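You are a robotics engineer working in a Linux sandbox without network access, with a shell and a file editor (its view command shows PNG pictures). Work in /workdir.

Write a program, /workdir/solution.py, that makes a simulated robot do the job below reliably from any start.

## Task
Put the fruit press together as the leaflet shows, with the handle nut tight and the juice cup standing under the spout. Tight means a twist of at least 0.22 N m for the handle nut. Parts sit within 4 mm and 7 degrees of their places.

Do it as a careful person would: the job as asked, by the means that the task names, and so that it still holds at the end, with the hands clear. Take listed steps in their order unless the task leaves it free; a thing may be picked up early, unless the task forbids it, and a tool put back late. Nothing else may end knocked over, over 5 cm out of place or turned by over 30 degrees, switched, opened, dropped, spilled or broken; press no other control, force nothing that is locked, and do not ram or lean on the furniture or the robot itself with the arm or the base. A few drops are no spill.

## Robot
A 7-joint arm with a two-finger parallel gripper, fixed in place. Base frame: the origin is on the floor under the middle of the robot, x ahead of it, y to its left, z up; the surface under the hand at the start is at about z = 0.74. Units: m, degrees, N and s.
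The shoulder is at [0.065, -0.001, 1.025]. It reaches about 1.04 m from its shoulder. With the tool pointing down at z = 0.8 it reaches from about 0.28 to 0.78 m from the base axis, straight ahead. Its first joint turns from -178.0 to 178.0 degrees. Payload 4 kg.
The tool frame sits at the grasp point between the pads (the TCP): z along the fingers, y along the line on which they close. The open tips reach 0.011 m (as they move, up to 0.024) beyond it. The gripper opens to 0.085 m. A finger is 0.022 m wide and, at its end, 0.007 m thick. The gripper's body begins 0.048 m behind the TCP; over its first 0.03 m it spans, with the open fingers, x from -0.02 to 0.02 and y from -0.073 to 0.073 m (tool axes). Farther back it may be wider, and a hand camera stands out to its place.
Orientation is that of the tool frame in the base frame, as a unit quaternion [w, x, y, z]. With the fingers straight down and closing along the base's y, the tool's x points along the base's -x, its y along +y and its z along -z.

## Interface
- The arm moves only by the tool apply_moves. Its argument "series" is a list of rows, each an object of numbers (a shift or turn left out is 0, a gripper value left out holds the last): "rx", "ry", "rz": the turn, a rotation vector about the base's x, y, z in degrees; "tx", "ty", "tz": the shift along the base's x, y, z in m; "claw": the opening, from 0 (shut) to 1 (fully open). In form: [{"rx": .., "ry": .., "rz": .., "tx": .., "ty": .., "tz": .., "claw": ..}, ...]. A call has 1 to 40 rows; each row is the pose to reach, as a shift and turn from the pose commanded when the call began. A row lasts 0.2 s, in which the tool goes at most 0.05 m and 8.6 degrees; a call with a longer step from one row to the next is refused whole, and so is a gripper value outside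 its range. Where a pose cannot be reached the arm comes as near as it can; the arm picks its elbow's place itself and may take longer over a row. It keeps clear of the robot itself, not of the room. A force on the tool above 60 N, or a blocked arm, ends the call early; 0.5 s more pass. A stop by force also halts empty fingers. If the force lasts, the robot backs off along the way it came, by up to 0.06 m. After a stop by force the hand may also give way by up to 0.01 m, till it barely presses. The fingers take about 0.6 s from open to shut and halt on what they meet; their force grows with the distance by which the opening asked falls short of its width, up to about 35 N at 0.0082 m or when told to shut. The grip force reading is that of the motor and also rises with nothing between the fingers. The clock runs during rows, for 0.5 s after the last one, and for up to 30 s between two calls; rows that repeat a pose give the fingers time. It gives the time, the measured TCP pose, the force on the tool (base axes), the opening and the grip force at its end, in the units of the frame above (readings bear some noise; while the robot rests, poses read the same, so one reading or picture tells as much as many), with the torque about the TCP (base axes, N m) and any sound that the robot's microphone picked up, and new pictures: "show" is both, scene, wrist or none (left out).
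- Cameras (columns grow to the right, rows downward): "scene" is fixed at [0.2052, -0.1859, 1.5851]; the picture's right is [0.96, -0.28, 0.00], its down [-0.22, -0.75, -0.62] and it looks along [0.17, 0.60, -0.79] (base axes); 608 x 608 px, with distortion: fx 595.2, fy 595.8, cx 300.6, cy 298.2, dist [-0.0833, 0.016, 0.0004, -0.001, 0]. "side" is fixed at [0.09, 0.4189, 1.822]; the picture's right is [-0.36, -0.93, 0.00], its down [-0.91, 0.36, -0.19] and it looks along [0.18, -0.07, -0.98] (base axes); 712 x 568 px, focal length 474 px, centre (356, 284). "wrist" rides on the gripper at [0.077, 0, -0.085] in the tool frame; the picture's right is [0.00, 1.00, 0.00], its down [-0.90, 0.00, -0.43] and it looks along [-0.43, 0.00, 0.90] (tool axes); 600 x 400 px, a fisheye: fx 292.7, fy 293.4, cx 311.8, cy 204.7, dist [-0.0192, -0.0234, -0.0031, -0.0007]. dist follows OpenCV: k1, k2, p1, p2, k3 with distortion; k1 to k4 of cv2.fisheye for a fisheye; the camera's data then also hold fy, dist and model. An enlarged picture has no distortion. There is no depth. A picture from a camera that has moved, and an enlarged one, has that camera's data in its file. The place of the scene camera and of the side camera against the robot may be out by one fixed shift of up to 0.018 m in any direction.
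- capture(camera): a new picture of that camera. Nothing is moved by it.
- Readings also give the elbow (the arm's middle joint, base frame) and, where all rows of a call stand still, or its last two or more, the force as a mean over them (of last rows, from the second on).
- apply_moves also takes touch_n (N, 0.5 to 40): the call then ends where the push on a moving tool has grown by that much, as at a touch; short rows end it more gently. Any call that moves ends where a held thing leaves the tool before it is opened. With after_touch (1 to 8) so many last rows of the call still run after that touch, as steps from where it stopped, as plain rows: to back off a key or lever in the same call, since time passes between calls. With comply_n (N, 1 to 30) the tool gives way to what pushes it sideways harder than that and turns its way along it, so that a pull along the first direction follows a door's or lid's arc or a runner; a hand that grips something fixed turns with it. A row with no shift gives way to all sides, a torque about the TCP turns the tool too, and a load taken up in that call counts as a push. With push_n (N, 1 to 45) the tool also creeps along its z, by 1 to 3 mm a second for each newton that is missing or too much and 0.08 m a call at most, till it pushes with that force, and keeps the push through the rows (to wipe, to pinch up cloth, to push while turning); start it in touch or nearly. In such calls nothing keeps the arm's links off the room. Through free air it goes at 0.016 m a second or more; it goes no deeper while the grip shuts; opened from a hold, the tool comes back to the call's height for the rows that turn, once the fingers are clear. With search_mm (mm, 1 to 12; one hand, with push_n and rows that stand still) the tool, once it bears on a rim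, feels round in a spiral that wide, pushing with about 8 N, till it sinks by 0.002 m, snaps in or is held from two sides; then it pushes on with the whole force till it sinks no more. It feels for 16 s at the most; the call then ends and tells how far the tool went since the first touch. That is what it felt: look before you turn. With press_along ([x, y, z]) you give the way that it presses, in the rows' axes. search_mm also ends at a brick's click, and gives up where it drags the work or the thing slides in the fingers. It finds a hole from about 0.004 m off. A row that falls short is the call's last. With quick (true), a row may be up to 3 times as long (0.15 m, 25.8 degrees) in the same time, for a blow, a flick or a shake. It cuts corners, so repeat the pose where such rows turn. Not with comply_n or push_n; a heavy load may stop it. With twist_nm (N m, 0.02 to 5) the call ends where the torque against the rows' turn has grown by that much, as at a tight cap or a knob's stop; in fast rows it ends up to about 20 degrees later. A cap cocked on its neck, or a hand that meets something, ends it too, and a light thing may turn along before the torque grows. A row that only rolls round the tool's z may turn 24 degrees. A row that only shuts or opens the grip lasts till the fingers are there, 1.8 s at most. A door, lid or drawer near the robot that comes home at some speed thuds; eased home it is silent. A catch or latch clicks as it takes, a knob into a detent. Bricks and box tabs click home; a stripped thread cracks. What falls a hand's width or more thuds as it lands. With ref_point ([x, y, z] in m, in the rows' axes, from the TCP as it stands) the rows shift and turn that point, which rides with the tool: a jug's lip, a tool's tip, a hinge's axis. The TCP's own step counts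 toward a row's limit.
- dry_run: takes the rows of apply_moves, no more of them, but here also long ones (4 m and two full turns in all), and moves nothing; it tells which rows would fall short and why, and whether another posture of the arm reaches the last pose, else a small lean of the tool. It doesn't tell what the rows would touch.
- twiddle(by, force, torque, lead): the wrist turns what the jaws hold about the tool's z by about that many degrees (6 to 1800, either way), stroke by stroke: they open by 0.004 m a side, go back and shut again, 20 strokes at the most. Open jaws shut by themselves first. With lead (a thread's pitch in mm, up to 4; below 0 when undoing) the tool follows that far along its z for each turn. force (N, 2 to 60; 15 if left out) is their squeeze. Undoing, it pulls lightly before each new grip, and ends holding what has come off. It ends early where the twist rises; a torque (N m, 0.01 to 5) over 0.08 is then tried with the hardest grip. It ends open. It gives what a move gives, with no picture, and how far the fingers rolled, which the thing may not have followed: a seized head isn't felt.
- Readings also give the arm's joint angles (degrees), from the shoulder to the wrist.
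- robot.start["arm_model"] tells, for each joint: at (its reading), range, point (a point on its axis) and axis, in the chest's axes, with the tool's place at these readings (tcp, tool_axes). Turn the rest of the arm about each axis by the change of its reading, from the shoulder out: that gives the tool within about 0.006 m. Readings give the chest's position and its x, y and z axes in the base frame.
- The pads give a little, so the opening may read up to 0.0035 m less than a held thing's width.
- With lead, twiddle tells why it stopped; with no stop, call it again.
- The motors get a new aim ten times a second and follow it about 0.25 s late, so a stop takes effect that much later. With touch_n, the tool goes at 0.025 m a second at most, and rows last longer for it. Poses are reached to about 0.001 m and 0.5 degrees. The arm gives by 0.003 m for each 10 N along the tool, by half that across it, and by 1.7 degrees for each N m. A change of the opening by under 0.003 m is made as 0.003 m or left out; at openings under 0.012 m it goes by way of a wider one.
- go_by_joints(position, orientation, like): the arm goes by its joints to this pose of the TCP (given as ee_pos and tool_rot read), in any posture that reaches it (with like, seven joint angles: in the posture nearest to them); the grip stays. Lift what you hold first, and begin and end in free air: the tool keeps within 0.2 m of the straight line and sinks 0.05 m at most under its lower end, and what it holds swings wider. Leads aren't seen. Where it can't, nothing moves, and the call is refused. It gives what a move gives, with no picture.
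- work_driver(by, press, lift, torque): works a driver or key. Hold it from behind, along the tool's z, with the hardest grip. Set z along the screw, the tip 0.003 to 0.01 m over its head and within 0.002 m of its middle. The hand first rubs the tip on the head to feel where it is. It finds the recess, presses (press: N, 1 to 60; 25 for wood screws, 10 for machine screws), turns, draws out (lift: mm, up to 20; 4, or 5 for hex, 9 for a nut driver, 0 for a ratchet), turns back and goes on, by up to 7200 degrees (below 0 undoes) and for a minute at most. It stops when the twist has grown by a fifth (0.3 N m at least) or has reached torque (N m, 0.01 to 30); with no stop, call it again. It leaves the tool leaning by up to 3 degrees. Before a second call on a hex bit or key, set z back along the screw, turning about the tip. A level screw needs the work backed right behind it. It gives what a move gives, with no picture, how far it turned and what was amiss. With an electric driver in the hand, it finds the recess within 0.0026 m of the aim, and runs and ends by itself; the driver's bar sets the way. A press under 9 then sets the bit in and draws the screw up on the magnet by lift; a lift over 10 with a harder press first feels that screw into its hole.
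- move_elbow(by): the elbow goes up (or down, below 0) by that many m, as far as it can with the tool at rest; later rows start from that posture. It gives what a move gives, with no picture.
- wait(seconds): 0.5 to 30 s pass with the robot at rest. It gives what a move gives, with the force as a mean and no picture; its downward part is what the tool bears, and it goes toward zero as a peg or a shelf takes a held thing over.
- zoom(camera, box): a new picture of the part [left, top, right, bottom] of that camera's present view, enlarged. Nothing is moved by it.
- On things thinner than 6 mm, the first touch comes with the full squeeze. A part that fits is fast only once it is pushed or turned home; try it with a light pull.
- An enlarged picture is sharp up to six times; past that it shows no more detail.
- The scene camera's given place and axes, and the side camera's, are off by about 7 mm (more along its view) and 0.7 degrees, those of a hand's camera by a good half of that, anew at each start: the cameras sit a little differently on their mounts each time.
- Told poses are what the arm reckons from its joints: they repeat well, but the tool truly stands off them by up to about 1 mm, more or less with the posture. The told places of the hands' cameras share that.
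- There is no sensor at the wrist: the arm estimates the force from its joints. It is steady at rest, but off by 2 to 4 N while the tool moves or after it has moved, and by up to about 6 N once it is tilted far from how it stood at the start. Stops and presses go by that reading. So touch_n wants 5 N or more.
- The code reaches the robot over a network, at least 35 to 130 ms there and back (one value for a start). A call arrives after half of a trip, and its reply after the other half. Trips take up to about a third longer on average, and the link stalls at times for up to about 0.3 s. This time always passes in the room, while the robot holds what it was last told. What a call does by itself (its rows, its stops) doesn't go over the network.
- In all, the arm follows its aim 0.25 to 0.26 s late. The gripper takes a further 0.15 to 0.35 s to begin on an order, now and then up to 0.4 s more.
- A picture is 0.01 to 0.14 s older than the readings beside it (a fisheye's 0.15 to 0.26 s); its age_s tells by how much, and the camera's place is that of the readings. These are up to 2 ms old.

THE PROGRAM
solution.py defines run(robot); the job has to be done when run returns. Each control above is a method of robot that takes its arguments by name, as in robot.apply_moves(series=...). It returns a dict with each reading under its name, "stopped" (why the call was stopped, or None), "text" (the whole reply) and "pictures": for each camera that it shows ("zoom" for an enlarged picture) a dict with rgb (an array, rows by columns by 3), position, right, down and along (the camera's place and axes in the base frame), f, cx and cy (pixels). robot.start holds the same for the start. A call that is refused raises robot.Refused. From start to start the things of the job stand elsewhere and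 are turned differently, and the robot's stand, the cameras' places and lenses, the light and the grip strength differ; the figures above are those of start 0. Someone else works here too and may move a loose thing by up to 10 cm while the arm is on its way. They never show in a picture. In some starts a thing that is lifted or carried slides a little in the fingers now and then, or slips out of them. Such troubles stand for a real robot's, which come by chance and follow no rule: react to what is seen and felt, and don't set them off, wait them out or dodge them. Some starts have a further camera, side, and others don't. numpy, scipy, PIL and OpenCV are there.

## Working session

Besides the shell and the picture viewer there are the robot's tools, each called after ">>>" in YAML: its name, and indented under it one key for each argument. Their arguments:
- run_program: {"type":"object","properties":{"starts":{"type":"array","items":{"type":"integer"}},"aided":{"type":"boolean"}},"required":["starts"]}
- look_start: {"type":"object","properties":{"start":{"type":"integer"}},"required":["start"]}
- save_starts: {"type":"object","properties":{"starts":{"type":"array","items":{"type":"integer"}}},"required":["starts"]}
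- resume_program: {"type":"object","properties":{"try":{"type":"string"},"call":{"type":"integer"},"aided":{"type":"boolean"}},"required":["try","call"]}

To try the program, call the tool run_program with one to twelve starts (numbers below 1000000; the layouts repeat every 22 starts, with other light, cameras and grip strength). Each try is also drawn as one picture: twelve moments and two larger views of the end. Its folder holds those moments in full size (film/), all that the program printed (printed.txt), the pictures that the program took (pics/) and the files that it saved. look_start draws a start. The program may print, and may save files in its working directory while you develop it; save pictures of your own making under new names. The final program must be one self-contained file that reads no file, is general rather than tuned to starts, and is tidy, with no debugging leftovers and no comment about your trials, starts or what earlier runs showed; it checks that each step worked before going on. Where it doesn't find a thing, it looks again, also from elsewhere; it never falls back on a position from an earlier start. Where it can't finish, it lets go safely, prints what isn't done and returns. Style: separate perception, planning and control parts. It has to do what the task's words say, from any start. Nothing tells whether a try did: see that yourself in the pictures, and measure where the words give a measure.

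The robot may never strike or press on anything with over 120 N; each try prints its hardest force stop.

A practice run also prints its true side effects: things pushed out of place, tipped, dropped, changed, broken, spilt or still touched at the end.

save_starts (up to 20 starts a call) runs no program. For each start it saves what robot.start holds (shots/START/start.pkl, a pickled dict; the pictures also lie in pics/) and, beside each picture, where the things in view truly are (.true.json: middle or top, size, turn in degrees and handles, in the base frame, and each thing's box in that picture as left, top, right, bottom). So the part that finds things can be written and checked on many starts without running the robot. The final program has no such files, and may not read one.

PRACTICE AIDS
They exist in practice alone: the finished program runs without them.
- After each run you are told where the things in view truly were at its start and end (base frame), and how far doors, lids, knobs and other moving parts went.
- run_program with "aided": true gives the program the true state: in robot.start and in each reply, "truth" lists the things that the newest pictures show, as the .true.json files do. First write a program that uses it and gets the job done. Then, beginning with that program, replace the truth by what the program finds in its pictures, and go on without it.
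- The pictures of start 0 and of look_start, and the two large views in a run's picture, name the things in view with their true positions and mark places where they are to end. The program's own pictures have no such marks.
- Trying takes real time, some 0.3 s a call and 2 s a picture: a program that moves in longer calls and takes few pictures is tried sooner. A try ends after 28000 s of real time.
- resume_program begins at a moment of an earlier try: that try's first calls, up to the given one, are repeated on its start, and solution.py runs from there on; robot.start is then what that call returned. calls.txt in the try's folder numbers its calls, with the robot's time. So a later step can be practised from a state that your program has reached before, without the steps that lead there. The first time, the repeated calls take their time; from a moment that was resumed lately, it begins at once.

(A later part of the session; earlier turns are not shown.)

View /workdir/work/m.png

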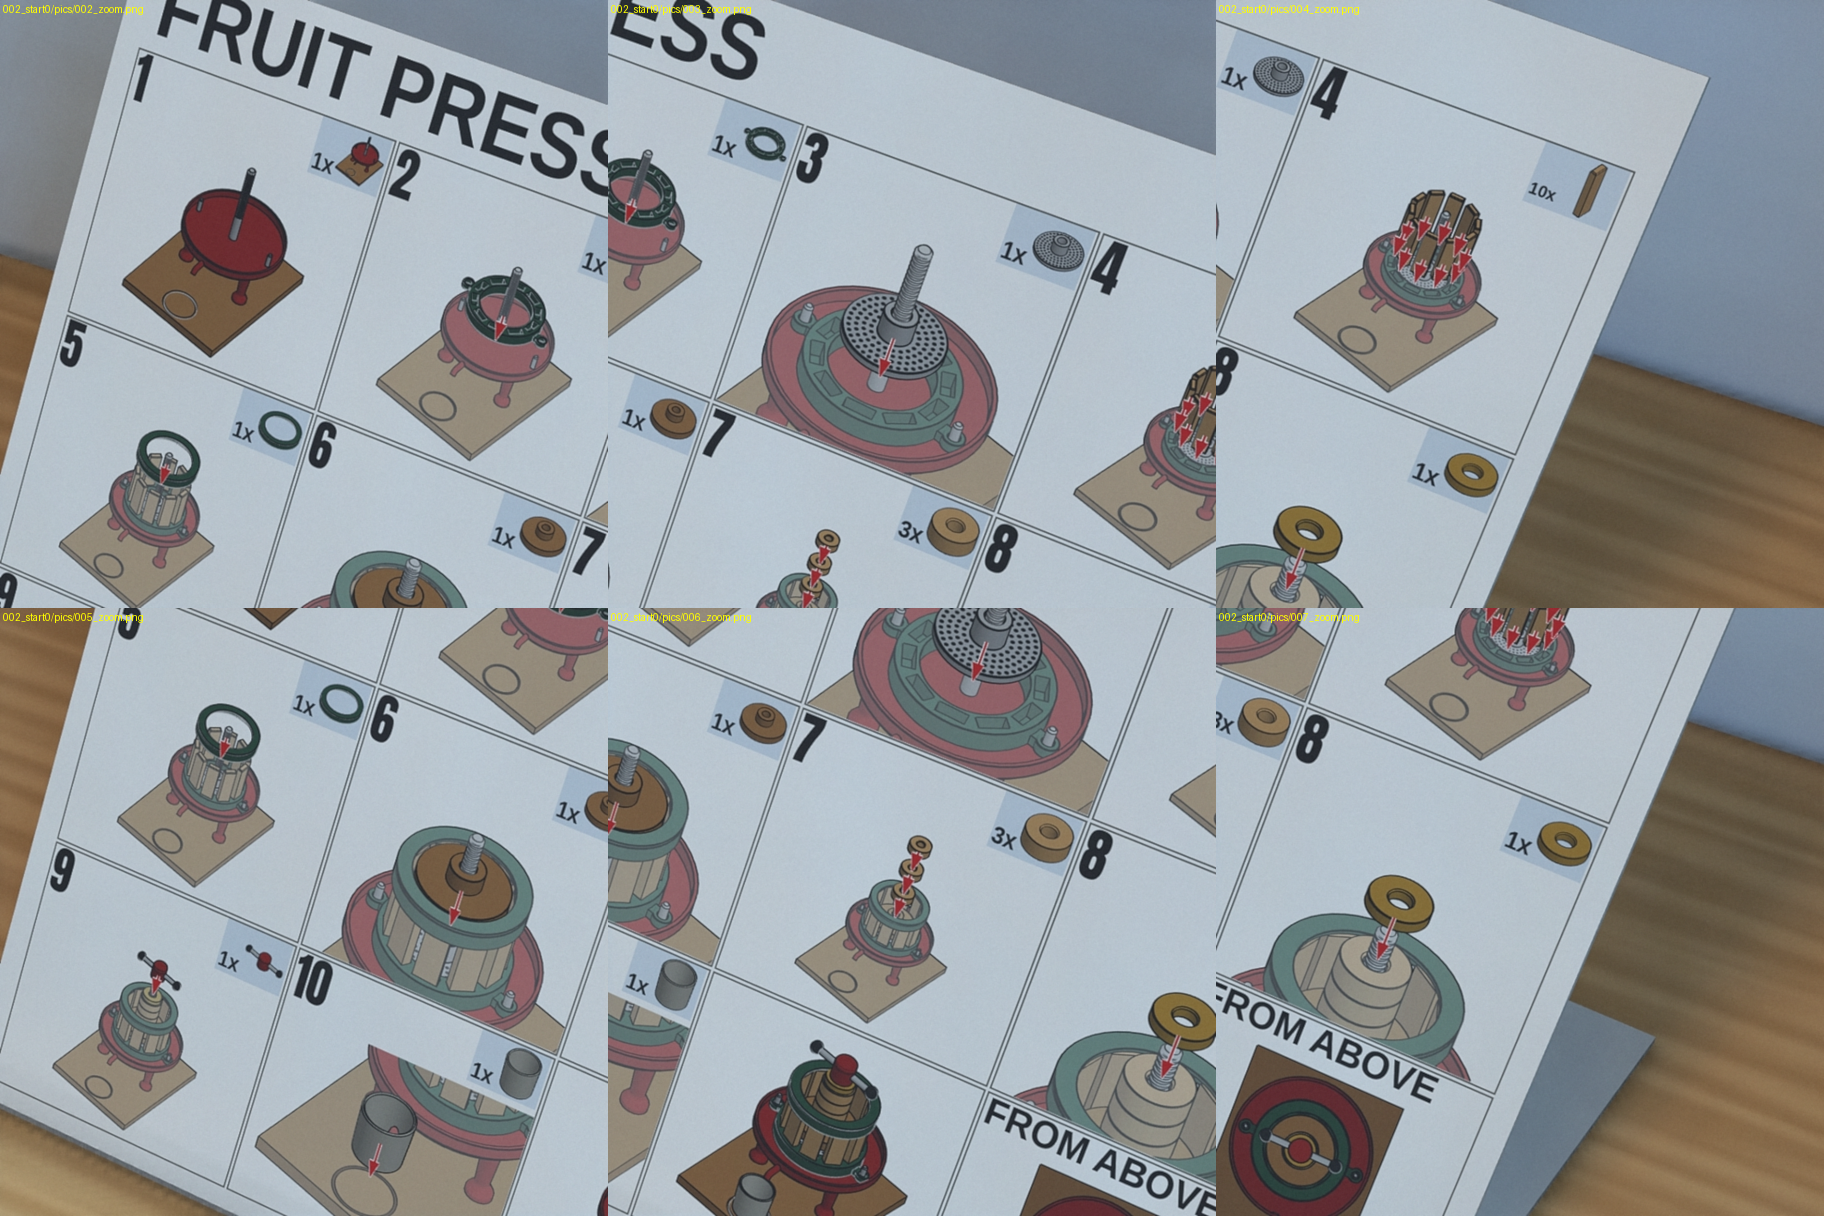

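View /workdir/work/m2.png

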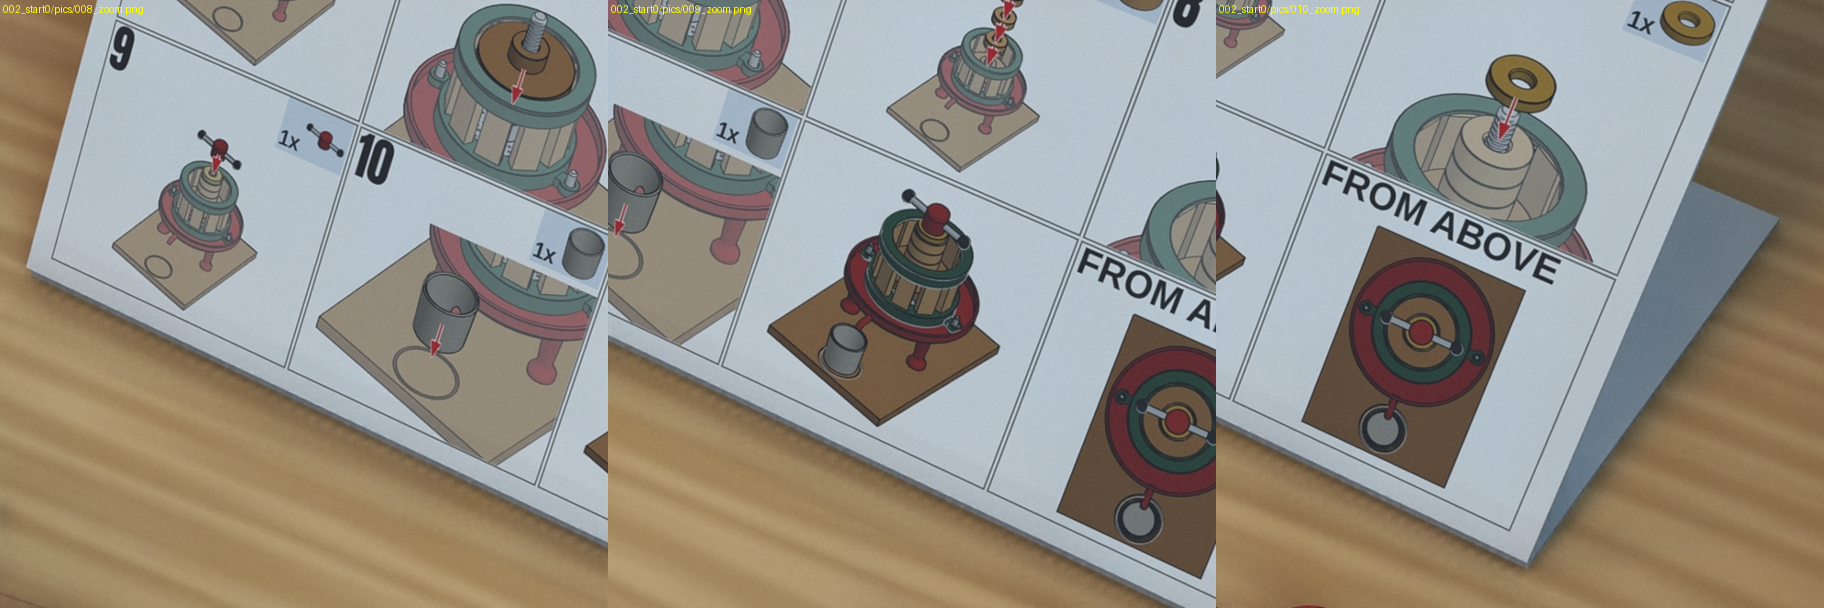

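View /workdir/work/m3.png

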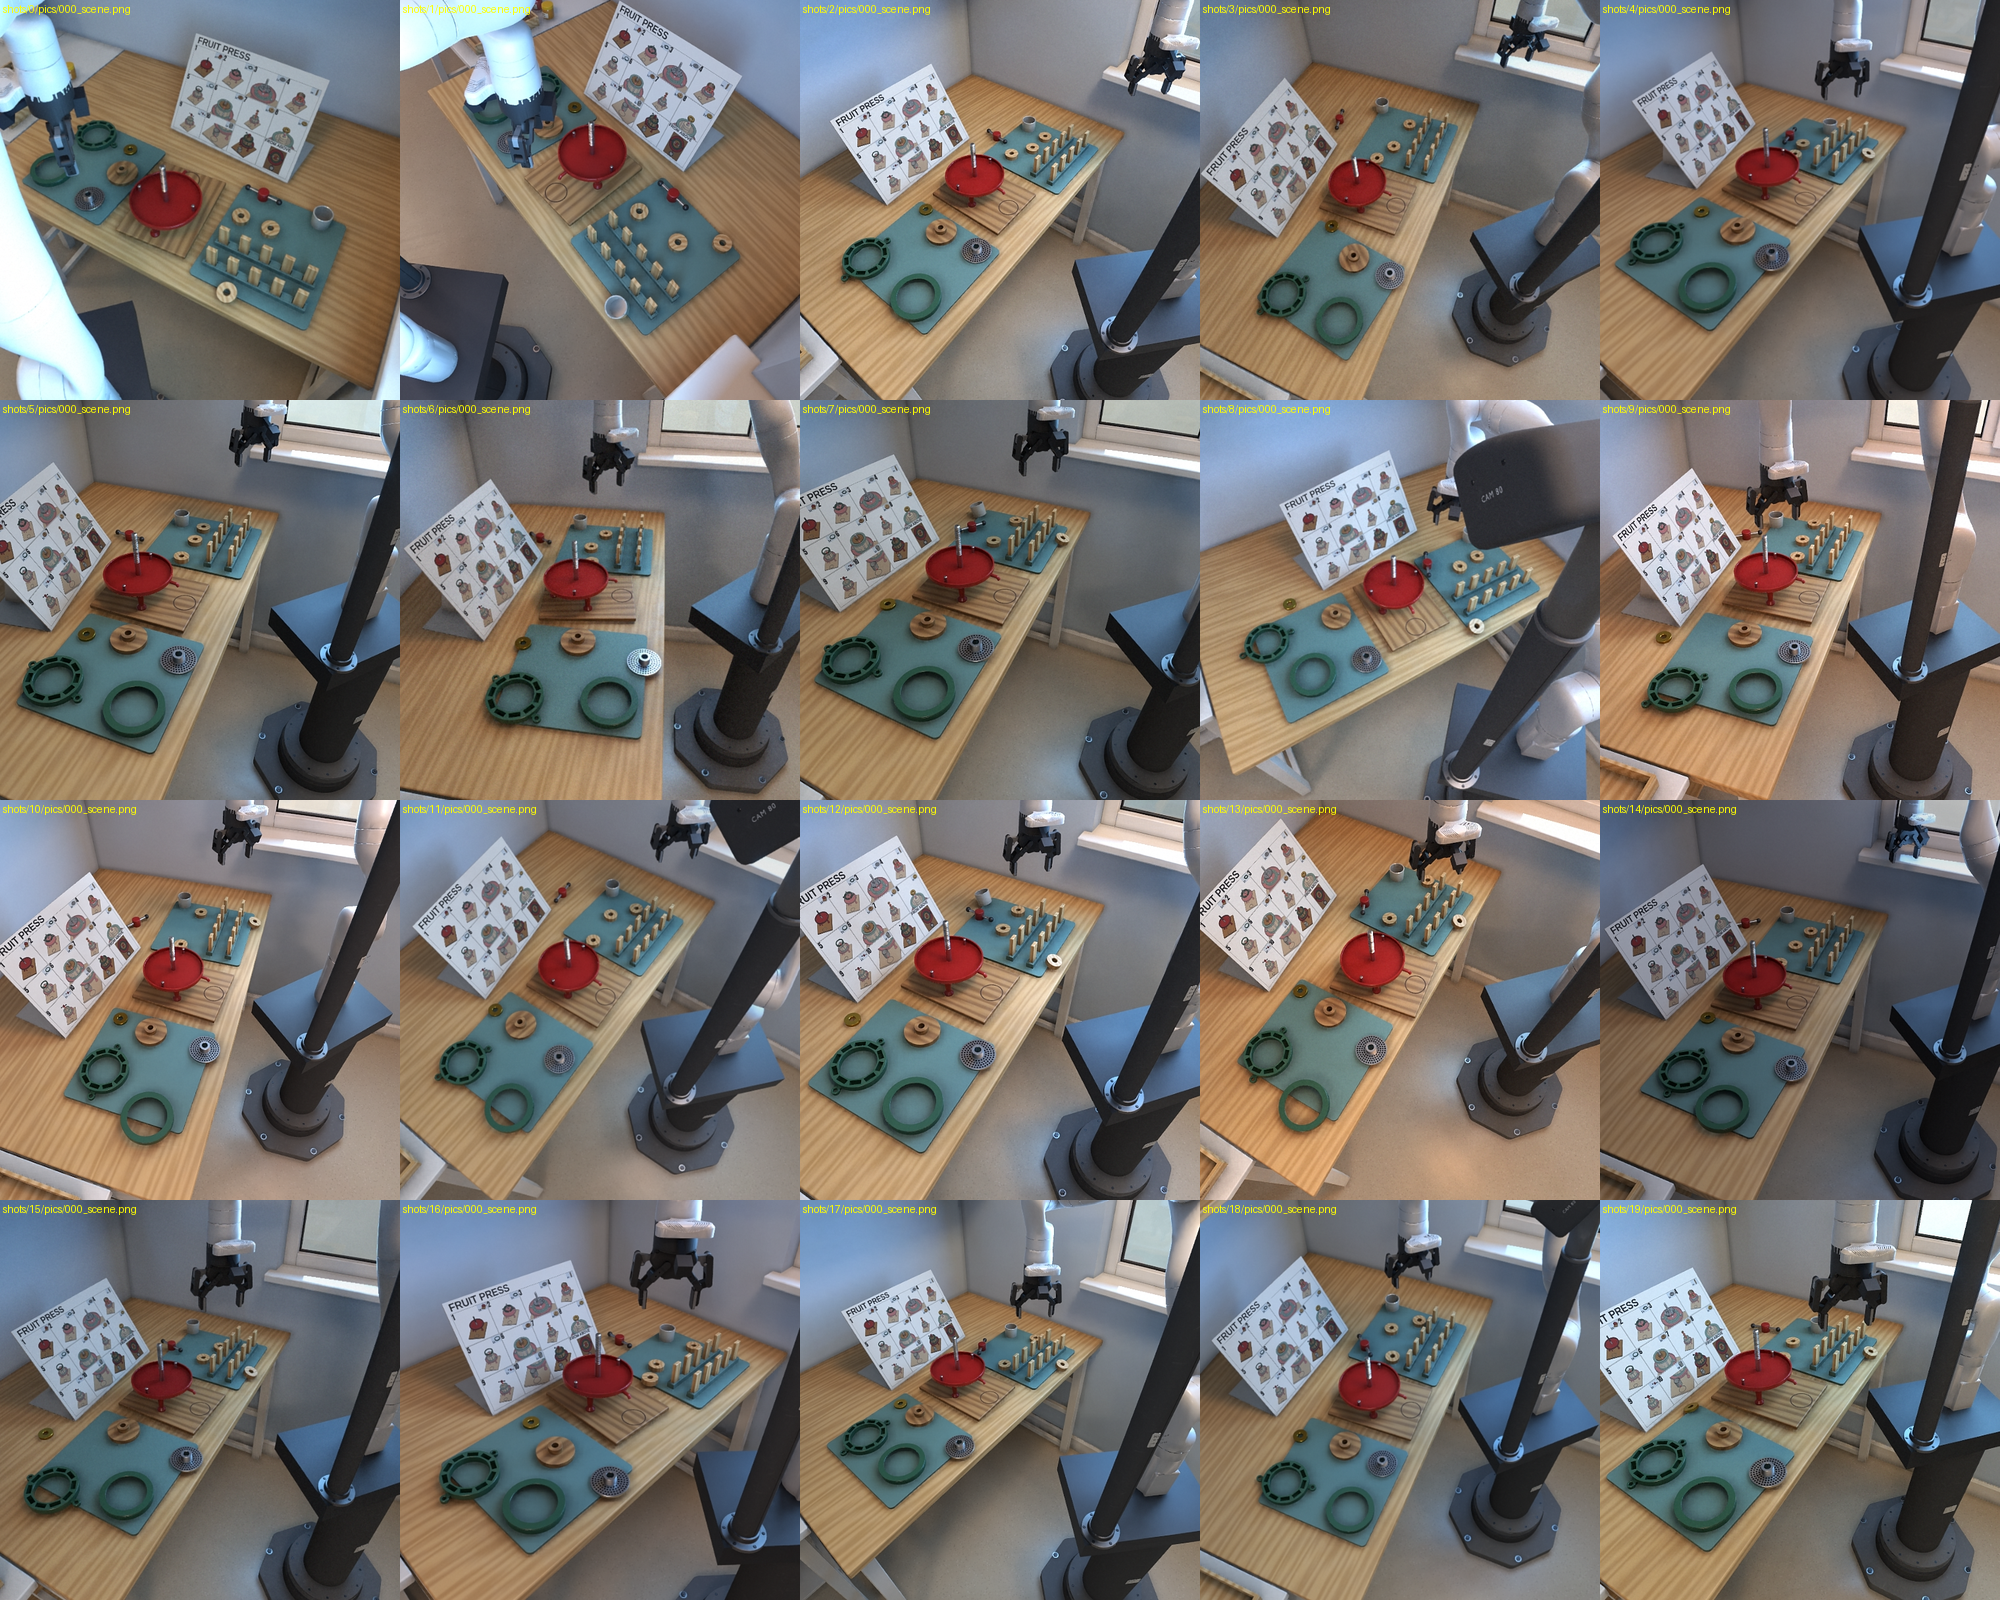

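```bash
cd /workdir; cat > work/tab.py <<'EOF'
import pickle, json, glob, numpy as np
for i in range(20):
    s=pickle.load(open(f'shots/{i}/start.pkl','rb'))
    T={}
    for f in glob.glob(f'shots/{i}/pics/*.true.json'):
        for t in json.load(open(f))['things']:
            T[(t['name'],tuple(t['centre']))]=t
    print('==',i,s['ee_pos'],s['tool_rot'],s['joint angles'],s['chest position'], 'sh',s['arm_model']['point'][1])
    print('   cams',{k:(np.round(p['position'],2).tolist(),p['rgb'].shape[:2],p['f'],p.get('model')) for k,p in s['pictures'].items()})
    n=0
    for (nm,c),t in T.items():
        if nm=='stave':
            n+=1
            if n not in (1,10): continue
        print('   ',nm,c,t['size'],t['yaw'],t['tilt'],t['foot_top_z'])
EOF
python3 work/tab.py | head -150
```

```text
== 0 [0.1223, 0.3557, 1.0976] [0.0, 0.0, 1.0, -0.001] [79.0, 6.7, -1.0, 89.8, 0.2, 83.5, 100.0] [-0.0, -0.0001, 1.025] sh [0.0653, -0.001, 0.0]
   cams {'scene': ([0.21, -0.19, 1.59], (608, 608), 595.2, 'radial'), 'wrist': ([0.05, 0.36, 1.18], (400, 600), 292.7, 'fisheye'), 'side': ([0.09, 0.42, 1.82], (568, 712), 473.5, None)}
    press base (0.318, 0.452, 0.839) [0.2, 0.268, 0.198] 139.0 0 [0.74, 0.938]
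    socket ring (0.148, 0.788, 0.756) [0.17, 0.131, 0.016] -50.0 0 [0.748, 0.764]
    top hoop (0.005, 0.677, 0.756) [0.126, 0.126, 0.017] 0.0 0 [0.748, 0.765]
    stave (0.364, 0.251, 0.785) [0.024, 0.01, 0.075] -45.0 0 [0.748, 0.823]
    stave (0.566, 0.141, 0.785) [0.024, 0.01, 0.075] -45.0 0 [0.748, 0.823]
    drain disc (0.1, 0.538, 0.76) [0.084, 0.084, 0.024] -32.0 0 [0.748, 0.772]
    pressing plate (0.204, 0.603, 0.762) [0.089, 0.089, 0.028] 133.0 0 [0.748, 0.776]
    spacer block (0.376, 0.169, 0.755) [0.047, 0.047, 0.016] -40.0 19 [0.739, 0.771]
== 1 [0.2578, 0.3637, 1.0866] [0.0, 0.0, 1.0, 0.0] [60.2, 14.1, -1.4, 82.7, 0.3, 83.3, 118.4] [0.0, -0.0001, 1.0248] sh [0.0647, -0.0027, 0.0]
   cams {'scene': ([0.45, -0.08, 1.66], (608, 608), 594.9, 'radial'), 'wrist': ([0.18, 0.36, 1.17], (400, 600), 292.7, 'fisheye'), 'side': ([0.33, 0.57, 1.87], (568, 712), 595.3, None)}
    press base (0.32, 0.529, 0.839) [0.2, 0.268, 0.198] -42.0 0 [0.74, 0.938]
    socket ring (0.142, 0.838, 0.756) [0.17, 0.131, 0.016] -47.0 0 [0.748, 0.764]
    top hoop (0.003, 0.737, 0.756) [0.126, 0.126, 0.017] 133.0 0 [0.748, 0.765]
    stave (0.37, 0.326, 0.785) [0.024, 0.01, 0.075] -46.0 0 [0.748, 0.823]
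    stave (0.568, 0.211, 0.785) [0.024, 0.01, 0.075] -46.0 0 [0.748, 0.823]
    drain disc (0.092, 0.613, 0.76) [0.084, 0.084, 0.024] 93.0 0 [0.748, 0.772]
    pressing plate (0.192, 0.68, 0.762) [0.089, 0.089, 0.028] 133.0 0 [0.748, 0.776]
    spacer block (0.482, 0.419, 0.756) [0.047, 0.047, 0.016] 134.0 0 [0.748, 0.764]
== 2 [0.4245, -0.0061, 1.0955] [0.001, 0.001, 1.0, 0.001] [118.3, -35.2, 78.9, 91.3, 34.6, 95.3, 141.7] [0.0001, 0.0001, 1.0247] sh [0.0647, 0.0025, 0.0]
   cams {'scene': ([-0.33, 0.48, 1.56], (608, 608), 524.4, 'radial'), 'wrist': ([0.35, -0.01, 1.18], (400, 600), 292.7, 'fisheye'), 'side': ([0.22, 0.23, 1.85], (568, 712), 635.9, None)}
    press base (0.437, 0.44, 0.839) [0.2, 0.268, 0.198] -45.0 0 [0.74, 0.938]
    socket ring (0.236, 0.786, 0.756) [0.17, 0.131, 0.016] -44.0 0 [0.748, 0.764]
    top hoop (0.101, 0.645, 0.756) [0.126, 0.126, 0.017] 36.0 0 [0.748, 0.765]
    stave (0.466, 0.208, 0.785) [0.024, 0.01, 0.075] -45.0 0 [0.748, 0.823]
    stave (0.667, 0.097, 0.785) [0.024, 0.01, 0.075] -45.0 0 [0.748, 0.823]
    drain disc (0.225, 0.482, 0.76) [0.084, 0.084, 0.024] 46.0 0 [0.748, 0.772]
    pressing plate (0.3, 0.578, 0.762) [0.089, 0.089, 0.028] 135.0 0 [0.748, 0.776]
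    spacer block (0.612, 0.323, 0.756) [0.047, 0.047, 0.016] 151.0 0 [0.748, 0.764]
== 3 [0.4952, -0.0679, 1.0716] [-0.001, 0.001, 1.0, 0.0] [12.3, 18.9, 30.7, 80.9, -9.5, 82.8, -161.9] [-0.0002, -0.0001, 1.0249] sh [0.0611, -0.0053, 0.0]
   cams {'scene': ([-0.23, 0.64, 1.7], (608, 608), 523.5, 'radial'), 'wrist': ([0.42, -0.07, 1.16], (400, 600), 292.7, 'fisheye'), 'side': ([0.29, 0.2, 1.88], (568, 712), 617.4, None)}
    press base (0.41, 0.474, 0.839) [0.2, 0.268, 0.198] -45.0 0 [0.74, 0.938]
    socket ring (0.192, 0.811, 0.756) [0.17, 0.131, 0.016] 107.0 0 [0.748, 0.764]
    top hoop (0.062, 0.686, 0.756) [0.126, 0.126, 0.017] 126.0 0 [0.748, 0.765]
    stave (0.435, 0.251, 0.785) [0.024, 0.01, 0.075] -45.0 0 [0.748, 0.823]
    stave (0.636, 0.141, 0.785) [0.024, 0.01, 0.075] -45.0 0 [0.748, 0.823]
    drain disc (0.13, 0.512, 0.76) [0.084, 0.084, 0.024] 123.0 0 [0.748, 0.772]
    pressing plate (0.219, 0.59, 0.762) [0.089, 0.089, 0.028] -87.0 0 [0.748, 0.776]
    spacer block (0.547, 0.391, 0.756) [0.047, 0.047, 0.016] -32.0 0 [0.748, 0.764]
== 4 [0.4259, 0.2051, 0.999] [0.002, 0.0, 1.0, 0.0] [2.5, 21.8, -37.3, 93.4, 14.0, 69.4, 137.3] [-0.0001, 0.0001, 1.0248] sh [0.0602, -0.0054, 0.0]
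   cams {'scene': ([-0.45, 0.52, 1.42], (608, 608), 546.9, 'radial'), 'wrist': ([0.35, 0.21, 1.08], (400, 600), 292.7, 'fisheye'), 'side': ([-0.01, 0.31, 1.8], (568, 712), 601.1, None)}
    press base (0.361, 0.403, 0.839) [0.2, 0.268, 0.198] -47.0 0 [0.74, 0.938]
    socket ring (0.205, 0.737, 0.756) [0.17, 0.131, 0.016] 131.0 0 [0.748, 0.764]
    top hoop (0.042, 0.615, 0.756) [0.126, 0.126, 0.017] 135.0 0 [0.748, 0.765]
    stave (0.4, 0.216, 0.785) [0.024, 0.01, 0.075] -45.0 0 [0.748, 0.823]
    stave (0.601, 0.106, 0.785) [0.024, 0.01, 0.075] -45.0 0 [0.748, 0.823]
    drain disc (0.102, 0.462, 0.76) [0.084, 0.084, 0.024] 64.0 0 [0.748, 0.772]
    pressing plate (0.203, 0.534, 0.762) [0.089, 0.089, 0.028] -138.0 0 [0.748, 0.776]
    spacer block (0.466, 0.079, 0.755) [0.047, 0.047, 0.016] -49.0 19 [0.739, 0.77]
== 5 [0.4612, 0.1236, 1.0275] [0.0, 0.0, 1.0, -0.001] [-18.0, 24.1, -51.4, 89.2, 19.2, 76.0, 144.4] [0.0001, 0.0001, 1.0248] sh [0.0583, -0.0051, 0.0]
   cams {'scene': ([-0.45, 0.75, 1.43], (608, 608), 594.4, 'radial'), 'wrist': ([0.38, 0.12, 1.11], (400, 600), 292.7, 'fisheye'), 'side': ([-0.07, 0.33, 1.81], (568, 712), 641.7, None)}
    press base (0.335, 0.494, 0.839) [0.2, 0.268, 0.198] -46.0 0 [0.74, 0.938]
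    socket ring (0.146, 0.788, 0.756) [0.17, 0.131, 0.016] -151.0 0 [0.748, 0.764]
    top hoop (0.007, 0.651, 0.756) [0.126, 0.126, 0.017] 135.0 0 [0.748, 0.765]
    stave (0.359, 0.236, 0.785) [0.024, 0.01, 0.075] -45.0 0 [0.748, 0.823]
    stave (0.56, 0.127, 0.785) [0.024, 0.01, 0.075] -45.0 0 [0.748, 0.823]
    drain disc (0.091, 0.517, 0.76) [0.084, 0.084, 0.024] 45.0 0 [0.748, 0.772]
    pressing plate (0.198, 0.601, 0.762) [0.089, 0.089, 0.028] 135.0 0 [0.748, 0.776]
    spacer block (0.458, 0.351, 0.756) [0.047, 0.047, 0.016] 46.0 0 [0.748, 0.764]
== 6 [0.4472, 0.3086, 1.034] [0.0, 0.0, 1.0, 0.0] [34.8, 26.5, -5.9, 74.3, 2.7, 79.3, 139.4] [-0.0, -0.0, 1.0248] sh [0.0631, -0.0044, 0.0]
   cams {'scene': ([-0.34, 0.91, 1.45], (608, 608), 568.2, 'radial'), 'wrist': ([0.37, 0.31, 1.12], (400, 600), 292.7, 'fisheye'), 'side': ([-0.07, 0.38, 1.81], (568, 712), 641.5, None)}
    press base (0.371, 0.434, 0.839) [0.2, 0.268, 0.198] -38.0 0 [0.74, 0.938]
    socket ring (0.177, 0.774, 0.756) [0.17, 0.131, 0.016] -171.0 0 [0.748, 0.764]
    top hoop (0.042, 0.615, 0.756) [0.126, 0.126, 0.017] 135.0 0 [0.748, 0.765]
    stave (0.4, 0.216, 0.785) [0.024, 0.01, 0.075] -45.0 0 [0.748, 0.823]
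    stave (0.601, 0.106, 0.785) [0.024, 0.01, 0.075] -45.0 0 [0.748, 0.823]
    drain disc (0.083, 0.476, 0.76) [0.084, 0.084, 0.024] 134.0 0 [0.748, 0.772]
    pressing plate (0.233, 0.566, 0.762) [0.089, 0.089, 0.028] 135.0 0 [0.748, 0.776]
    spacer block (0.5, 0.329, 0.756) [0.047, 0.047, 0.016] 86.0 0 [0.748, 0.764]
== 7 [0.448, 0.307, 1.0321] [0.0, 0.0, 1.0, 0.0] [34.4, 26.6, -6.2, 74.6, 2.8, 79.0, 139.6] [0.0001, -0.0001, 1.0248] sh [0.063, -0.0044, 0.0]
   cams {'scene': ([-0.37, 0.75, 1.39], (608, 608), 553.0, 'radial'), 'wrist': ([0.37, 0.31, 1.12], (400, 600), 292.7, 'fisheye'), 'side': ([0.63, 0.37, 1.76], (568, 712), 615.0, None)}
    press base (0.376, 0.525, 0.839) [0.2, 0.268, 0.198] -44.0 0 [0.74, 0.938]
    socket ring (0.221, 0.858, 0.756) [0.17, 0.131, 0.016] -138.0 0 [0.748, 0.764]
    top hoop (0.078, 0.721, 0.756) [0.126, 0.126, 0.017] 135.0 0 [0.748, 0.765]
    stave (0.435, 0.322, 0.785) [0.024, 0.01, 0.075] -45.0 0 [0.748, 0.823]
    stave (0.636, 0.212, 0.785) [0.024, 0.01, 0.075] -45.0 0 [0.748, 0.823]
    drain disc (0.161, 0.584, 0.76) [0.084, 0.084, 0.024] 121.0 0 [0.748, 0.772]
    pressing plate (0.269, 0.672, 0.762) [0.089, 0.089, 0.028] 135.0 0 [0.748, 0.776]
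    spacer block (0.512, 0.172, 0.754) [0.047, 0.047, 0.016] 47.0 17 [0.74, 0.769]
== 8 [0.4477, 0.3082, 1.0481] [0.0, 0.0, 1.0, 0.001] [33.4, 26.3, -8.1, 72.2, 3.6, 81.7, 138.8] [0.0, -0.0001, 1.0249] sh [0.063, -0.0045, 0.0]
   cams {'scene': ([-0.27, 0.28, 1.69], (608, 608), 550.1, 'radial'), 'wrist': ([0.37, 0.31, 1.13], (400, 600), 292.7, 'fisheye'), 'side': ([0.35, -0.11, 2.14], (568, 712), 780.3, None)}
    press base (0.372, 0.435, 0.839) [0.2, 0.268, 0.198] -45.0 0 [0.74, 0.938]
    socket ring (0.136, 0.773, 0.756) [0.17, 0.131, 0.016] 138.0 0 [0.748, 0.764]
    top hoop (0.079, 0.602, 0.756) [0.126, 0.126, 0.017] 134.0 0 [0.748, 0.765]
    stave (0.4, 0.216, 0.785) [0.024, 0.01, 0.075] -45.0 0 [0.748, 0.823]
    stave (0.601, 0.106, 0.785) [0.024, 0.01, 0.075] -45.0 0 [0.748, 0.823]
    drain disc (0.165, 0.476, 0.76) [0.084, 0.084, 0.024] -27.0 0 [0.748, 0.772]
    pressing plate (0.276, 0.608, 0.762) [0.089, 0.089, 0.028] 169.0 0 [0.748, 0.776]
    spacer block (0.347, 0.192, 0.754) [0.047, 0.047, 0.016] -170.0 15 [0.737, 0.77]
== 9 [0.2564, 0.381, 1.0614] [-0.001, -0.002, 1.0, 0.0] [60.2, 16.6, -3.2, 83.9, 0.8, 79.5, 116.8] [0.0001, 0.0, 1.0248] sh [0.0647, -0.0027, 0.0]
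   cams {'scene': ([-0.67, 0.81, 1.66], (608, 608), 747.4, 'radial'), 'wrist': ([0.18, 0.38, 1.15], (400, 600), 292.7, 'fisheye'), 'side': ([0.05, 0.07, 2.17], (568, 712), 780.3, None)}
    press base (0.363, 0.34, 0.839) [0.2, 0.268, 0.198] -45.0 0 [0.74, 0.938]
    socket ring (0.129, 0.713, 0.756) [0.17, 0.131, 0.016] -82.0 0 [0.748, 0.764]
    top hoop (0.042, 0.544, 0.756) [0.126, 0.126, 0.017] 135.0 0 [0.748, 0.765]
    stave (0.39, 0.144, 0.785) [0.024, 0.01, 0.075] -46.0 0 [0.748, 0.823]
    stave (0.589, 0.029, 0.785) [0.024, 0.01, 0.075] -46.0 0 [0.748, 0.823]
    drain disc (0.12, 0.405, 0.76) [0.084, 0.084, 0.024] -18.0 0 [0.748, 0.772]
    pressing plate (0.233, 0.495, 0.762) [0.089, 0.089, 0.028] 135.0 0 [0.748, 0.776]
    spacer block (0.489, 0.211, 0.756) [0.047, 0.047, 0.016] -6.0 0 [0.748, 0.764]
== 10 [0.4401, 0.133, 1.0612] [0.0, 0.0, 1.0, 0.0] [-23.7, 23.9, -63.3, 87.3, 21.4, 82.0, 139.4] [0.0002, -0.0001, 1.0249] sh [0.0578, -0.0049, 0.0]
   cams {'scene': ([-0.37, 0.72, 1.58], (608, 608), 538.9, 'radial'), 'wrist': ([0.36, 0.13, 1.15], (400, 600), 292.7, 'fisheye'), 'side': ([0.03, 0.3, 1.86], (568, 712), 582.0, None)}
    press base (0.312, 0.379, 0.839) [0.2, 0.268, 0.198] -50.0 0 [0.74, 0.938]
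    socket ring (0.145, 0.7, 0.756) [0.17, 0.131, 0.016] -46.0 0 [0.748, 0.764]
    top hoop (-0.026, 0.653, 0.756) [0.126, 0.126, 0.017] -50.0 0 [0.748, 0.765]
    stave (0.364, 0.18, 0.785) [0.024, 0.01, 0.075] -45.0 0 [0.748, 0.823]
    stave (0.566, 0.071, 0.785) [0.024, 0.01, 0.075] -45.0 0 [0.748, 0.823]
    drain disc (0.077, 0.438, 0.76) [0.084, 0.084, 0.024] 179.0 0 [0.748, 0.772]
    pressing plate (0.198, 0.543, 0.762) [0.089, 0.089, 0.028] 134.0 0 [0.748, 0.776]
    spacer block (0.482, 0.305, 0.756) [0.047, 0.047, 0.016] -8.0 0 [0.748, 0.764]
== 11 [0.4518, 0.0845, 1.0882] [0.0, 0.0, 1.0, 0.0] [-32.3, 24.0, -67.0, 83.3, 22.0, 87.0, 146.0] [-0.0001, -0.0001, 1.0249] sh [0.0571, -0.0045, 0.0]
   cams {'scene': ([-0.31, 0.43, 1.7], (608, 608), 550.6, 'radial'), 'wrist': ([0.38, 0.08, 1.17], (400, 600), 292.7, 'fisheye'), 'side': ([-0.1, 0.06, 2.15], (568, 712), 780.3, None)}
    press base (0.327, 0.38, 0.839) [0.2, 0.268, 0.198] -44.0 0 [0.74, 0.938]
    socket ring (0.122, 0.737, 0.756) [0.17, 0.131, 0.016] 113.0 0 [0.748, 0.764]
    top hoop (-0.026, 0.619, 0.756) [0.126, 0.126, 0.017] -53.0 0 [0.748, 0.765]
    stave (0.374, 0.186, 0.785) [0.024, 0.01, 0.075] -46.0 0 [0.748, 0.823]
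    stave (0.573, 0.072, 0.785) [0.024, 0.01, 0.075] -46.0 0 [0.748, 0.823]
    drain disc (0.085, 0.474, 0.76) [0.084, 0.084, 0.024] 49.0 0 [0.748, 0.772]
    pressing plate (0.209, 0.57, 0.762) [0.089, 0.089, 0.028] 33.0 0 [0.748, 0.776]
    spacer block (0.479, 0.307, 0.756) [0.047, 0.047, 0.016] 50.0 0 [0.748, 0.764]
== 12 [0.4823, 0.2121, 1.0063] [0.001, -0.002, 1.0, -0.001] [2.2, 29.4, -39.5, 82.0, 19.0, 75.3, 137.3] [0.0, -0.0002, 1.0245] sh [0.0602, -0.0054, 0.0]
   cams {'scene': ([-0.38, 0.55, 1.48], (608, 608), 581.8, 'radial'), 'wrist': ([0.41, 0.21, 1.09], (400, 600), 292.7, 'fisheye'), 'side': ([-0.1, 0.25, 2.1], (568, 712), 780.3, None)}
    press base (0.384, 0.435, 0.839) [0.2, 0.268, 0.198] -46.0 0 [0.74, 0.938]
    socket ring (0.177, 0.721, 0.756) [0.17, 0.131, 0.016] -45.0 0 [0.748, 0.764]
    top hoop (0.042, 0.615, 0.756) [0.126, 0.126, 0.017] 135.0 0 [0.748, 0.765]
    stave (0.399, 0.219, 0.785) [0.024, 0.01, 0.075] -45.0 0 [0.748, 0.823]
    stave (0.601, 0.111, 0.785) [0.024, 0.01, 0.075] -45.0 0 [0.748, 0.823]
    drain disc (0.132, 0.453, 0.76) [0.084, 0.084, 0.024] 22.0 0 [0.748, 0.772]
    pressing plate (0.233, 0.566, 0.762) [0.089, 0.089, 0.028] 135.0 0 [0.748, 0.776]
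    spacer block (0.384, 0.158, 0.754) [0.047, 0.047, 0.016] 59.0 16 [0.738, 0.769]
== 13 [0.3112, 0.3385, 1.0781] [0.0, 0.0, 1.0, 0.0] [50.8, 15.3, -3.3, 82.7, 0.9, 82.1, 125.9] [-0.0, -0.0, 1.0248] sh [0.0642, -0.0034, 0.0]
   cams {'scene': ([-0.3, 0.62, 1.69], (608, 608), 560.5, 'radial'), 'wrist': ([0.23, 0.34, 1.16], (400, 600), 292.7, 'fisheye'), 'side': ([0.3, 0.24, 1.84], (568, 712), 508.9, None)}
    press base (0.278, 0.493, 0.839) [0.2, 0.268, 0.198] -38.0 0 [0.74, 0.938]
    socket ring (0.122, 0.856, 0.756) [0.17, 0.131, 0.016] 141.0 0 [0.748, 0.764]
    top hoop (-0.039, 0.786, 0.756) [0.126, 0.126, 0.017] 138.0 7 [0.74, 0.773]
    stave (0.362, 0.331, 0.785) [0.024, 0.01, 0.075] -48.0 0 [0.748, 0.823]
    stave (0.559, 0.212, 0.785) [0.024, 0.01, 0.075] -48.0 0 [0.748, 0.823]
    drain disc (0.059, 0.589, 0.76) [0.084, 0.084, 0.024] 135.0 0 [0.748, 0.772]
    pressing plate (0.198, 0.672, 0.762) [0.089, 0.089, 0.028] 135.0 0 [0.748, 0.776]
    spacer block (0.476, 0.421, 0.756) [0.047, 0.047, 0.016] 132.0 0 [0.748, 0.764]
== 14 [0.5427, -0.0286, 0.9976] [0.001, 0.0, 1.0, 0.0] [23.7, 29.9, 44.3, 83.1, -21.1, 75.6, -158.0] [0.0001, 0.0001, 1.0248] sh [0.0622, -0.0049, 0.0]
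   cams {'scene': ([-0.67, 0.87, 1.72], (608, 608), 728.1, 'radial'), 'wrist': ([0.47, -0.03, 1.08], (400, 600), 292.7, 'fisheye'), 'side': ([0.14, 0.45, 1.89], (568, 712), 432.0, None)}
    press base (0.339, 0.544, 0.839) [0.2, 0.268, 0.198] -45.0 0 [0.74, 0.938]
    socket ring (0.147, 0.837, 0.756) [0.17, 0.131, 0.016] -48.0 0 [0.748, 0.764]
    top hoop (0.001, 0.781, 0.756) [0.126, 0.126, 0.017] 43.0 0 [0.748, 0.765]
    stave (0.364, 0.322, 0.785) [0.024, 0.01, 0.075] -45.0 0 [0.748, 0.823]
    stave (0.566, 0.212, 0.785) [0.024, 0.01, 0.075] -45.0 0 [0.748, 0.823]
    drain disc (0.054, 0.584, 0.76) [0.084, 0.084, 0.024] 143.0 0 [0.748, 0.772]
    pressing plate (0.195, 0.678, 0.762) [0.089, 0.089, 0.028] 132.0 0 [0.748, 0.776]
    spacer block (0.457, 0.454, 0.756) [0.047, 0.047, 0.016] 68.0 0 [0.748, 0.764]Exception ignored on flushing sys.stdout:
BrokenPipeError: [Errno 32] Broken pipe
```

```bash
cd /workdir; cat > work/lib0.py <<'EOF'
import numpy as np, pickle, cv2
from scipy.spatial.transform import Rotation as Rot
def quatR(q): return Rot.from_quat([q[1],q[2],q[3],q[0]]).as_matrix()
def Rz(a): return Rot.from_euler('z',a,degrees=True).as_matrix()
def Ry(a): return Rot.from_euler('y',a,degrees=True).as_matrix()
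def Rx(a): return Rot.from_euler('x',a,degrees=True).as_matrix()
def down(az,tilt=0):
    """tool down, camera side (tool x) toward azimuth az; tilt about tool y"""
    return Rz(az)@np.diag([1.,-1,-1])@Ry(tilt)
CAM_P=np.array([0.077,0,-0.085])
def axes(p): return np.array([p['right'],p['down'],p['along']],float)
def project(p,X):
    c=(np.atleast_2d(X)-p['position'])@axes(p).T
    x=c[:,:2]/c[:,2:]
    m=p.get('model')
    if m=='fisheye':
        r=np.hypot(c[:,0],c[:,1]); th=np.arctan2(r,c[:,2]); k=p['dist']
        td=th*(1+k[0]*th**2+k[1]*th**4+k[2]*th**6+k[3]*th**8)
        x=c[:,:2]*(td/np.maximum(r,1e-9))[:,None]
    elif m=='radial':
        k=p['dist']; r2=(x**2).sum(1); a,b=x.T
        s=1+k[0]*r2+k[1]*r2**2+k[4]*r2**3
        x=np.c_[a*s+2*k[2]*a*b+k[3]*(r2+2*a*a), b*s+k[2]*(r2+2*b*b)+2*k[3]*a*b]
    return x*[p['f'],p.get('fy',p['f'])]+[p['cx'],p['cy']]
class Arm:
    def __init__(s,robot):
        s.r=robot; s.last=robot.start; s.log=[]; s.claw=1.0
        s.wrist=robot.start['pictures'].get('wrist') if robot.start.get('pictures') else None
    @property
    def p(s): return np.array(s.last['ee_pos'])
    @property
    def R(s): return quatR(s.last['tool_rot'])
    @property
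    def q(s): return np.array(s.last['joint angles'])
    def call(s,name,tag='',**kw):
        r=getattr(s.r,name)(**kw)
        if 'ee_pos' in r: s.last=r
        s.log.append(dict(name=name,tag=tag,kw=kw,reply=r,p=s.p,R=s.R,q=s.q))
        return r
    def save(s,f='log.pkl'): pickle.dump(s.log,open(f,'wb'))
    def go(s,p,R=None,claw=None,step=0.04,**kw):
        p=np.array(p,float); R0=s.R
        if R is None: R=R0
        az0=np.degrees(np.arctan2(R0[1,0],R0[0,0])); az1=np.degrees(np.arctan2(R[1,0],R[0,0]))
        daz=(az1-az0+180)%360-180
        b0=np.degrees(np.arctan2(s.p[1],s.p[0]-.06)); b1=np.degrees(np.arctan2(p[1],p[0]-.06))
        j7=s.q[6]+daz-(b1-b0)
        if j7>175: daz-=360
        if j7<-175: daz+=360
        rest=Rot.from_matrix(R0.T@Rz(-daz)@R).as_rotvec()
        d=p-s.p
        n=int(max(1,np.ceil(np.linalg.norm(d)/step),np.ceil((abs(daz)+np.degrees(np.linalg.norm(rest)))/8)))
        P=[(d*t,Rz(daz*t)@R0@Rot.from_rotvec(rest*t).as_matrix()) for t in np.arange(1,n+1)/n]
        bp,bR=np.zeros(3),R0
        for i in range(0,n,20):
            rows=[]
            for dp,Rr in P[i:i+20]:
                rv=Rot.from_matrix(Rr@bR.T).as_rotvec(degrees=True); t=dp-bp
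                row=dict(tx=t[0],ty=t[1],tz=t[2],rx=rv[0],ry=rv[1],rz=rv[2])
                if claw is not None: row['claw']=claw
                rows.append({k:float(v) for k,v in row.items()})
            r=s.call('apply_moves',series=rows,**kw)
            bp,bR=P[i:i+20][-1]
        return r
    def cam(s):
        R=s.R; A=np.array([[0,1,0],[-.9024,0,-.4308],[-.4308,0,.9024]])@R.T
        return dict(position=s.p+R@CAM_P,right=A[0],down=A[1],along=A[2],f=292.7,fy=293.4,cx=311.8,cy=204.7,dist=[-0.0192, -0.0234, -0.0031, -0.0007],model='fisheye')
    def zoom_at(s,X,half,tag=''):
        c=s.cam(); u=project(c,X)[0]
        h=max(half/np.linalg.norm(X-c['position'])*292.7,33)
        box=[u[0]-1.5*h,u[1]-h,u[0]+1.5*h,u[1]+h]
        return s.call('zoom',tag=tag,camera='wrist',box=[int(round(b)) for b in box])
    def view(s,X,dist,az,tilt=0,off=12):
        """put X at distance dist, 'off' degrees above the optical axis"""
        R=down(az,tilt); a=np.radians(25.5-off)
        p=np.array(X)-R@(CAM_P+dist*np.array([-np.sin(a),0,np.cos(a)]))
        return s.go(p,R)
EOF
cat > solution.py <<'EOF'
import sys, os, time
sys.path.insert(0,'/workdir/work')
print(os.getcwd())
from lib0 import *
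def run(robot):
    a=Arm(robot)
    T={}
    for t in robot.start['truth']: T.setdefault(t['name'],[]).append(np.array(t['centre']))
    try:
        B=np.array([0.437,0.44,0.83])
        r=a.go([0.42,0.3,1.1],down(135))
        print(r['text'])
        r=a.call('capture',camera='wrist'); print(r['text'], r.keys())
        for az in (135,45,-45):
            r=a.view(B,0.32,az); print(az,a.p,a.q)
            a.call('capture',camera='wrist')
            r=a.zoom_at(B,0.11,'base'); print(r['text'],{k:v for k,v in r['pictures']['zoom'].items() if k!='rgb'},r['pictures']['zoom']['rgb'].shape)
        a.go(a.p+[0,0,0.03])
        for nm,h in (('socket ring',.09),('top hoop',.07),('drain disc',.05),('pressing plate',.05)):
            X=T[nm][0]
            for az in (-45,135):
                r=a.view(X,0.3,az); print(nm,az,a.p,a.q)
                a.zoom_at(X,h,nm)
    finally:
        a.save()
EOF
```

```text
(no output)
```

>>> run_program:
  starts: [2]
  aided: true

```text
start 2: the program crashed; ended at 4 s after 5 calls; force stops 0; side effects: none; picture: runs/003_start2/film.png
truly, at the start (base frame, m): press base middle [0.437, 0.44, 0.839], turned -45.0 degrees; socket ring middle [0.236, 0.786, 0.756], turned -44.0 degrees; top hoop middle [0.101, 0.645, 0.756], turned 36.0 degrees; stave middle [0.466, 0.208, 0.785], turned -45.0 degrees; stave middle [0.505, 0.169, 0.785], turned -45.0 degrees; stave middle [0.543, 0.13, 0.785], turned -45.0 degrees; stave middle [0.582, 0.091, 0.785], turned -45.0 degrees; stave middle [0.62, 0.051, 0.785], turned -45.0 degrees; stave middle [0.512, 0.254, 0.785], turned -45.0 degrees; stave middle [0.551, 0.215, 0.785], turned -45.0 degrees; stave middle [0.589, 0.175, 0.785], turned -45.0 degrees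; stave middle [0.628, 0.136, 0.785], turned -45.0 degrees; stave middle [0.667, 0.097, 0.785], turned -45.0 degrees; drain disc middle [0.225, 0.482, 0.76], turned 46.0 degrees; pressing plate middle [0.3, 0.578, 0.762], turned 135.0 degrees; spacer block middle [0.612, 0.323, 0.756], turned 151.0 degrees
truly, at the end (base frame, m): press base middle [0.437, 0.44, 0.839], turned -45.0 degrees; socket ring middle [0.236, 0.786, 0.756], turned -44.0 degrees; top hoop middle [0.101, 0.645, 0.756], turned 36.0 degrees; stave middle [0.466, 0.208, 0.785], turned -45.0 degrees; stave middle [0.505, 0.169, 0.785], turned -45.0 degrees; stave middle [0.543, 0.13, 0.785], turned -45.0 degrees; stave middle [0.582, 0.091, 0.785], turned -45.0 degrees; stave middle [0.62, 0.051, 0.785], turned -45.0 degrees; stave middle [0.512, 0.254, 0.785], turned -45.0 degrees; stave middle [0.551, 0.215, 0.785], turned -45.0 degrees; stave middle [0.589, 0.175, 0.785], turned -45.0 degrees; stave middle [0.628, 0.136, 0.785], turned -45.0 degrees; stave middle [0.667, 0.097, 0.785], turned -45.0 degrees; drain disc middle [0.225, 0.482, 0.76], turned 46.0 degrees; pressing plate middle [0.3, 0.578, 0.762], turned 135.0 degrees; spacer block middle [0.612, 0.323, 0.756], turned 151.0 degrees
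/workdir/runs/003_start2
time_s: 2.8
ee_pos: [0.4207, 0.2861, 1.1]
tool_rot: [-0.002, 0.366, 0.93, 0.0]
contact_force: [-1.6, 0.3, -0.6]
moment: [-0.24, -0.23, -0.07]
finger_gap: 0.0851
gripper_force: 0.1
joint angles: [175.5, -42.6, 90.4, 73.1, 43.5, 102.1, 63.3]
elbow: [0.3402, -0.01, 1.339]
out of reach, approached as far as the arm can: row 8 (row 8: joint 1 at its end (1 is at the shoulder); short by 0.015 m and 2.0 degrees)
joints allow a turn about the tool's z of: [240.0, -110.0]
chest position: [0.0001, 0.0001, 1.0247]
chest axes: [[1.0, 0.0, 0.0], [0.0, 1.0, 0.0], [0.0, 0.0, 1.0]]
taken dict_keys(['stopped', 'text', 'taken', 'truth', 'pictures'])
135 [0.4216 0.2857 1.1   ] [175.6 -42.6  90.5  72.9  43.6 102.1  63.5]
Traceback (most recent call last):
  File "solution.py", line 17, in run
    r=a.zoom_at(B,0.11,'base'); print(r['text'],{k:v for k,v in r['pictures']['zoom'].items() if k!='rgb'},r['pictures']['zoom']['rgb'].shape)
  File "/workdir/work/lib0.py", line 72, in zoom_at
    return s.call('zoom',tag=tag,camera='wrist',box=[int(round(b)) for b in box])
           ~~~~~~^^^^^^^^^^^^^^^^^^^^^^^^^^^^^^^^^^^^^^^^^^^^^^^^^^^^^^^^^^^^^^^^
  File "/workdir/work/lib0.py", line 36, in call
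    r=getattr(s.r,name)(**kw)
Refused: -18 is not a number from 0 to 400
```

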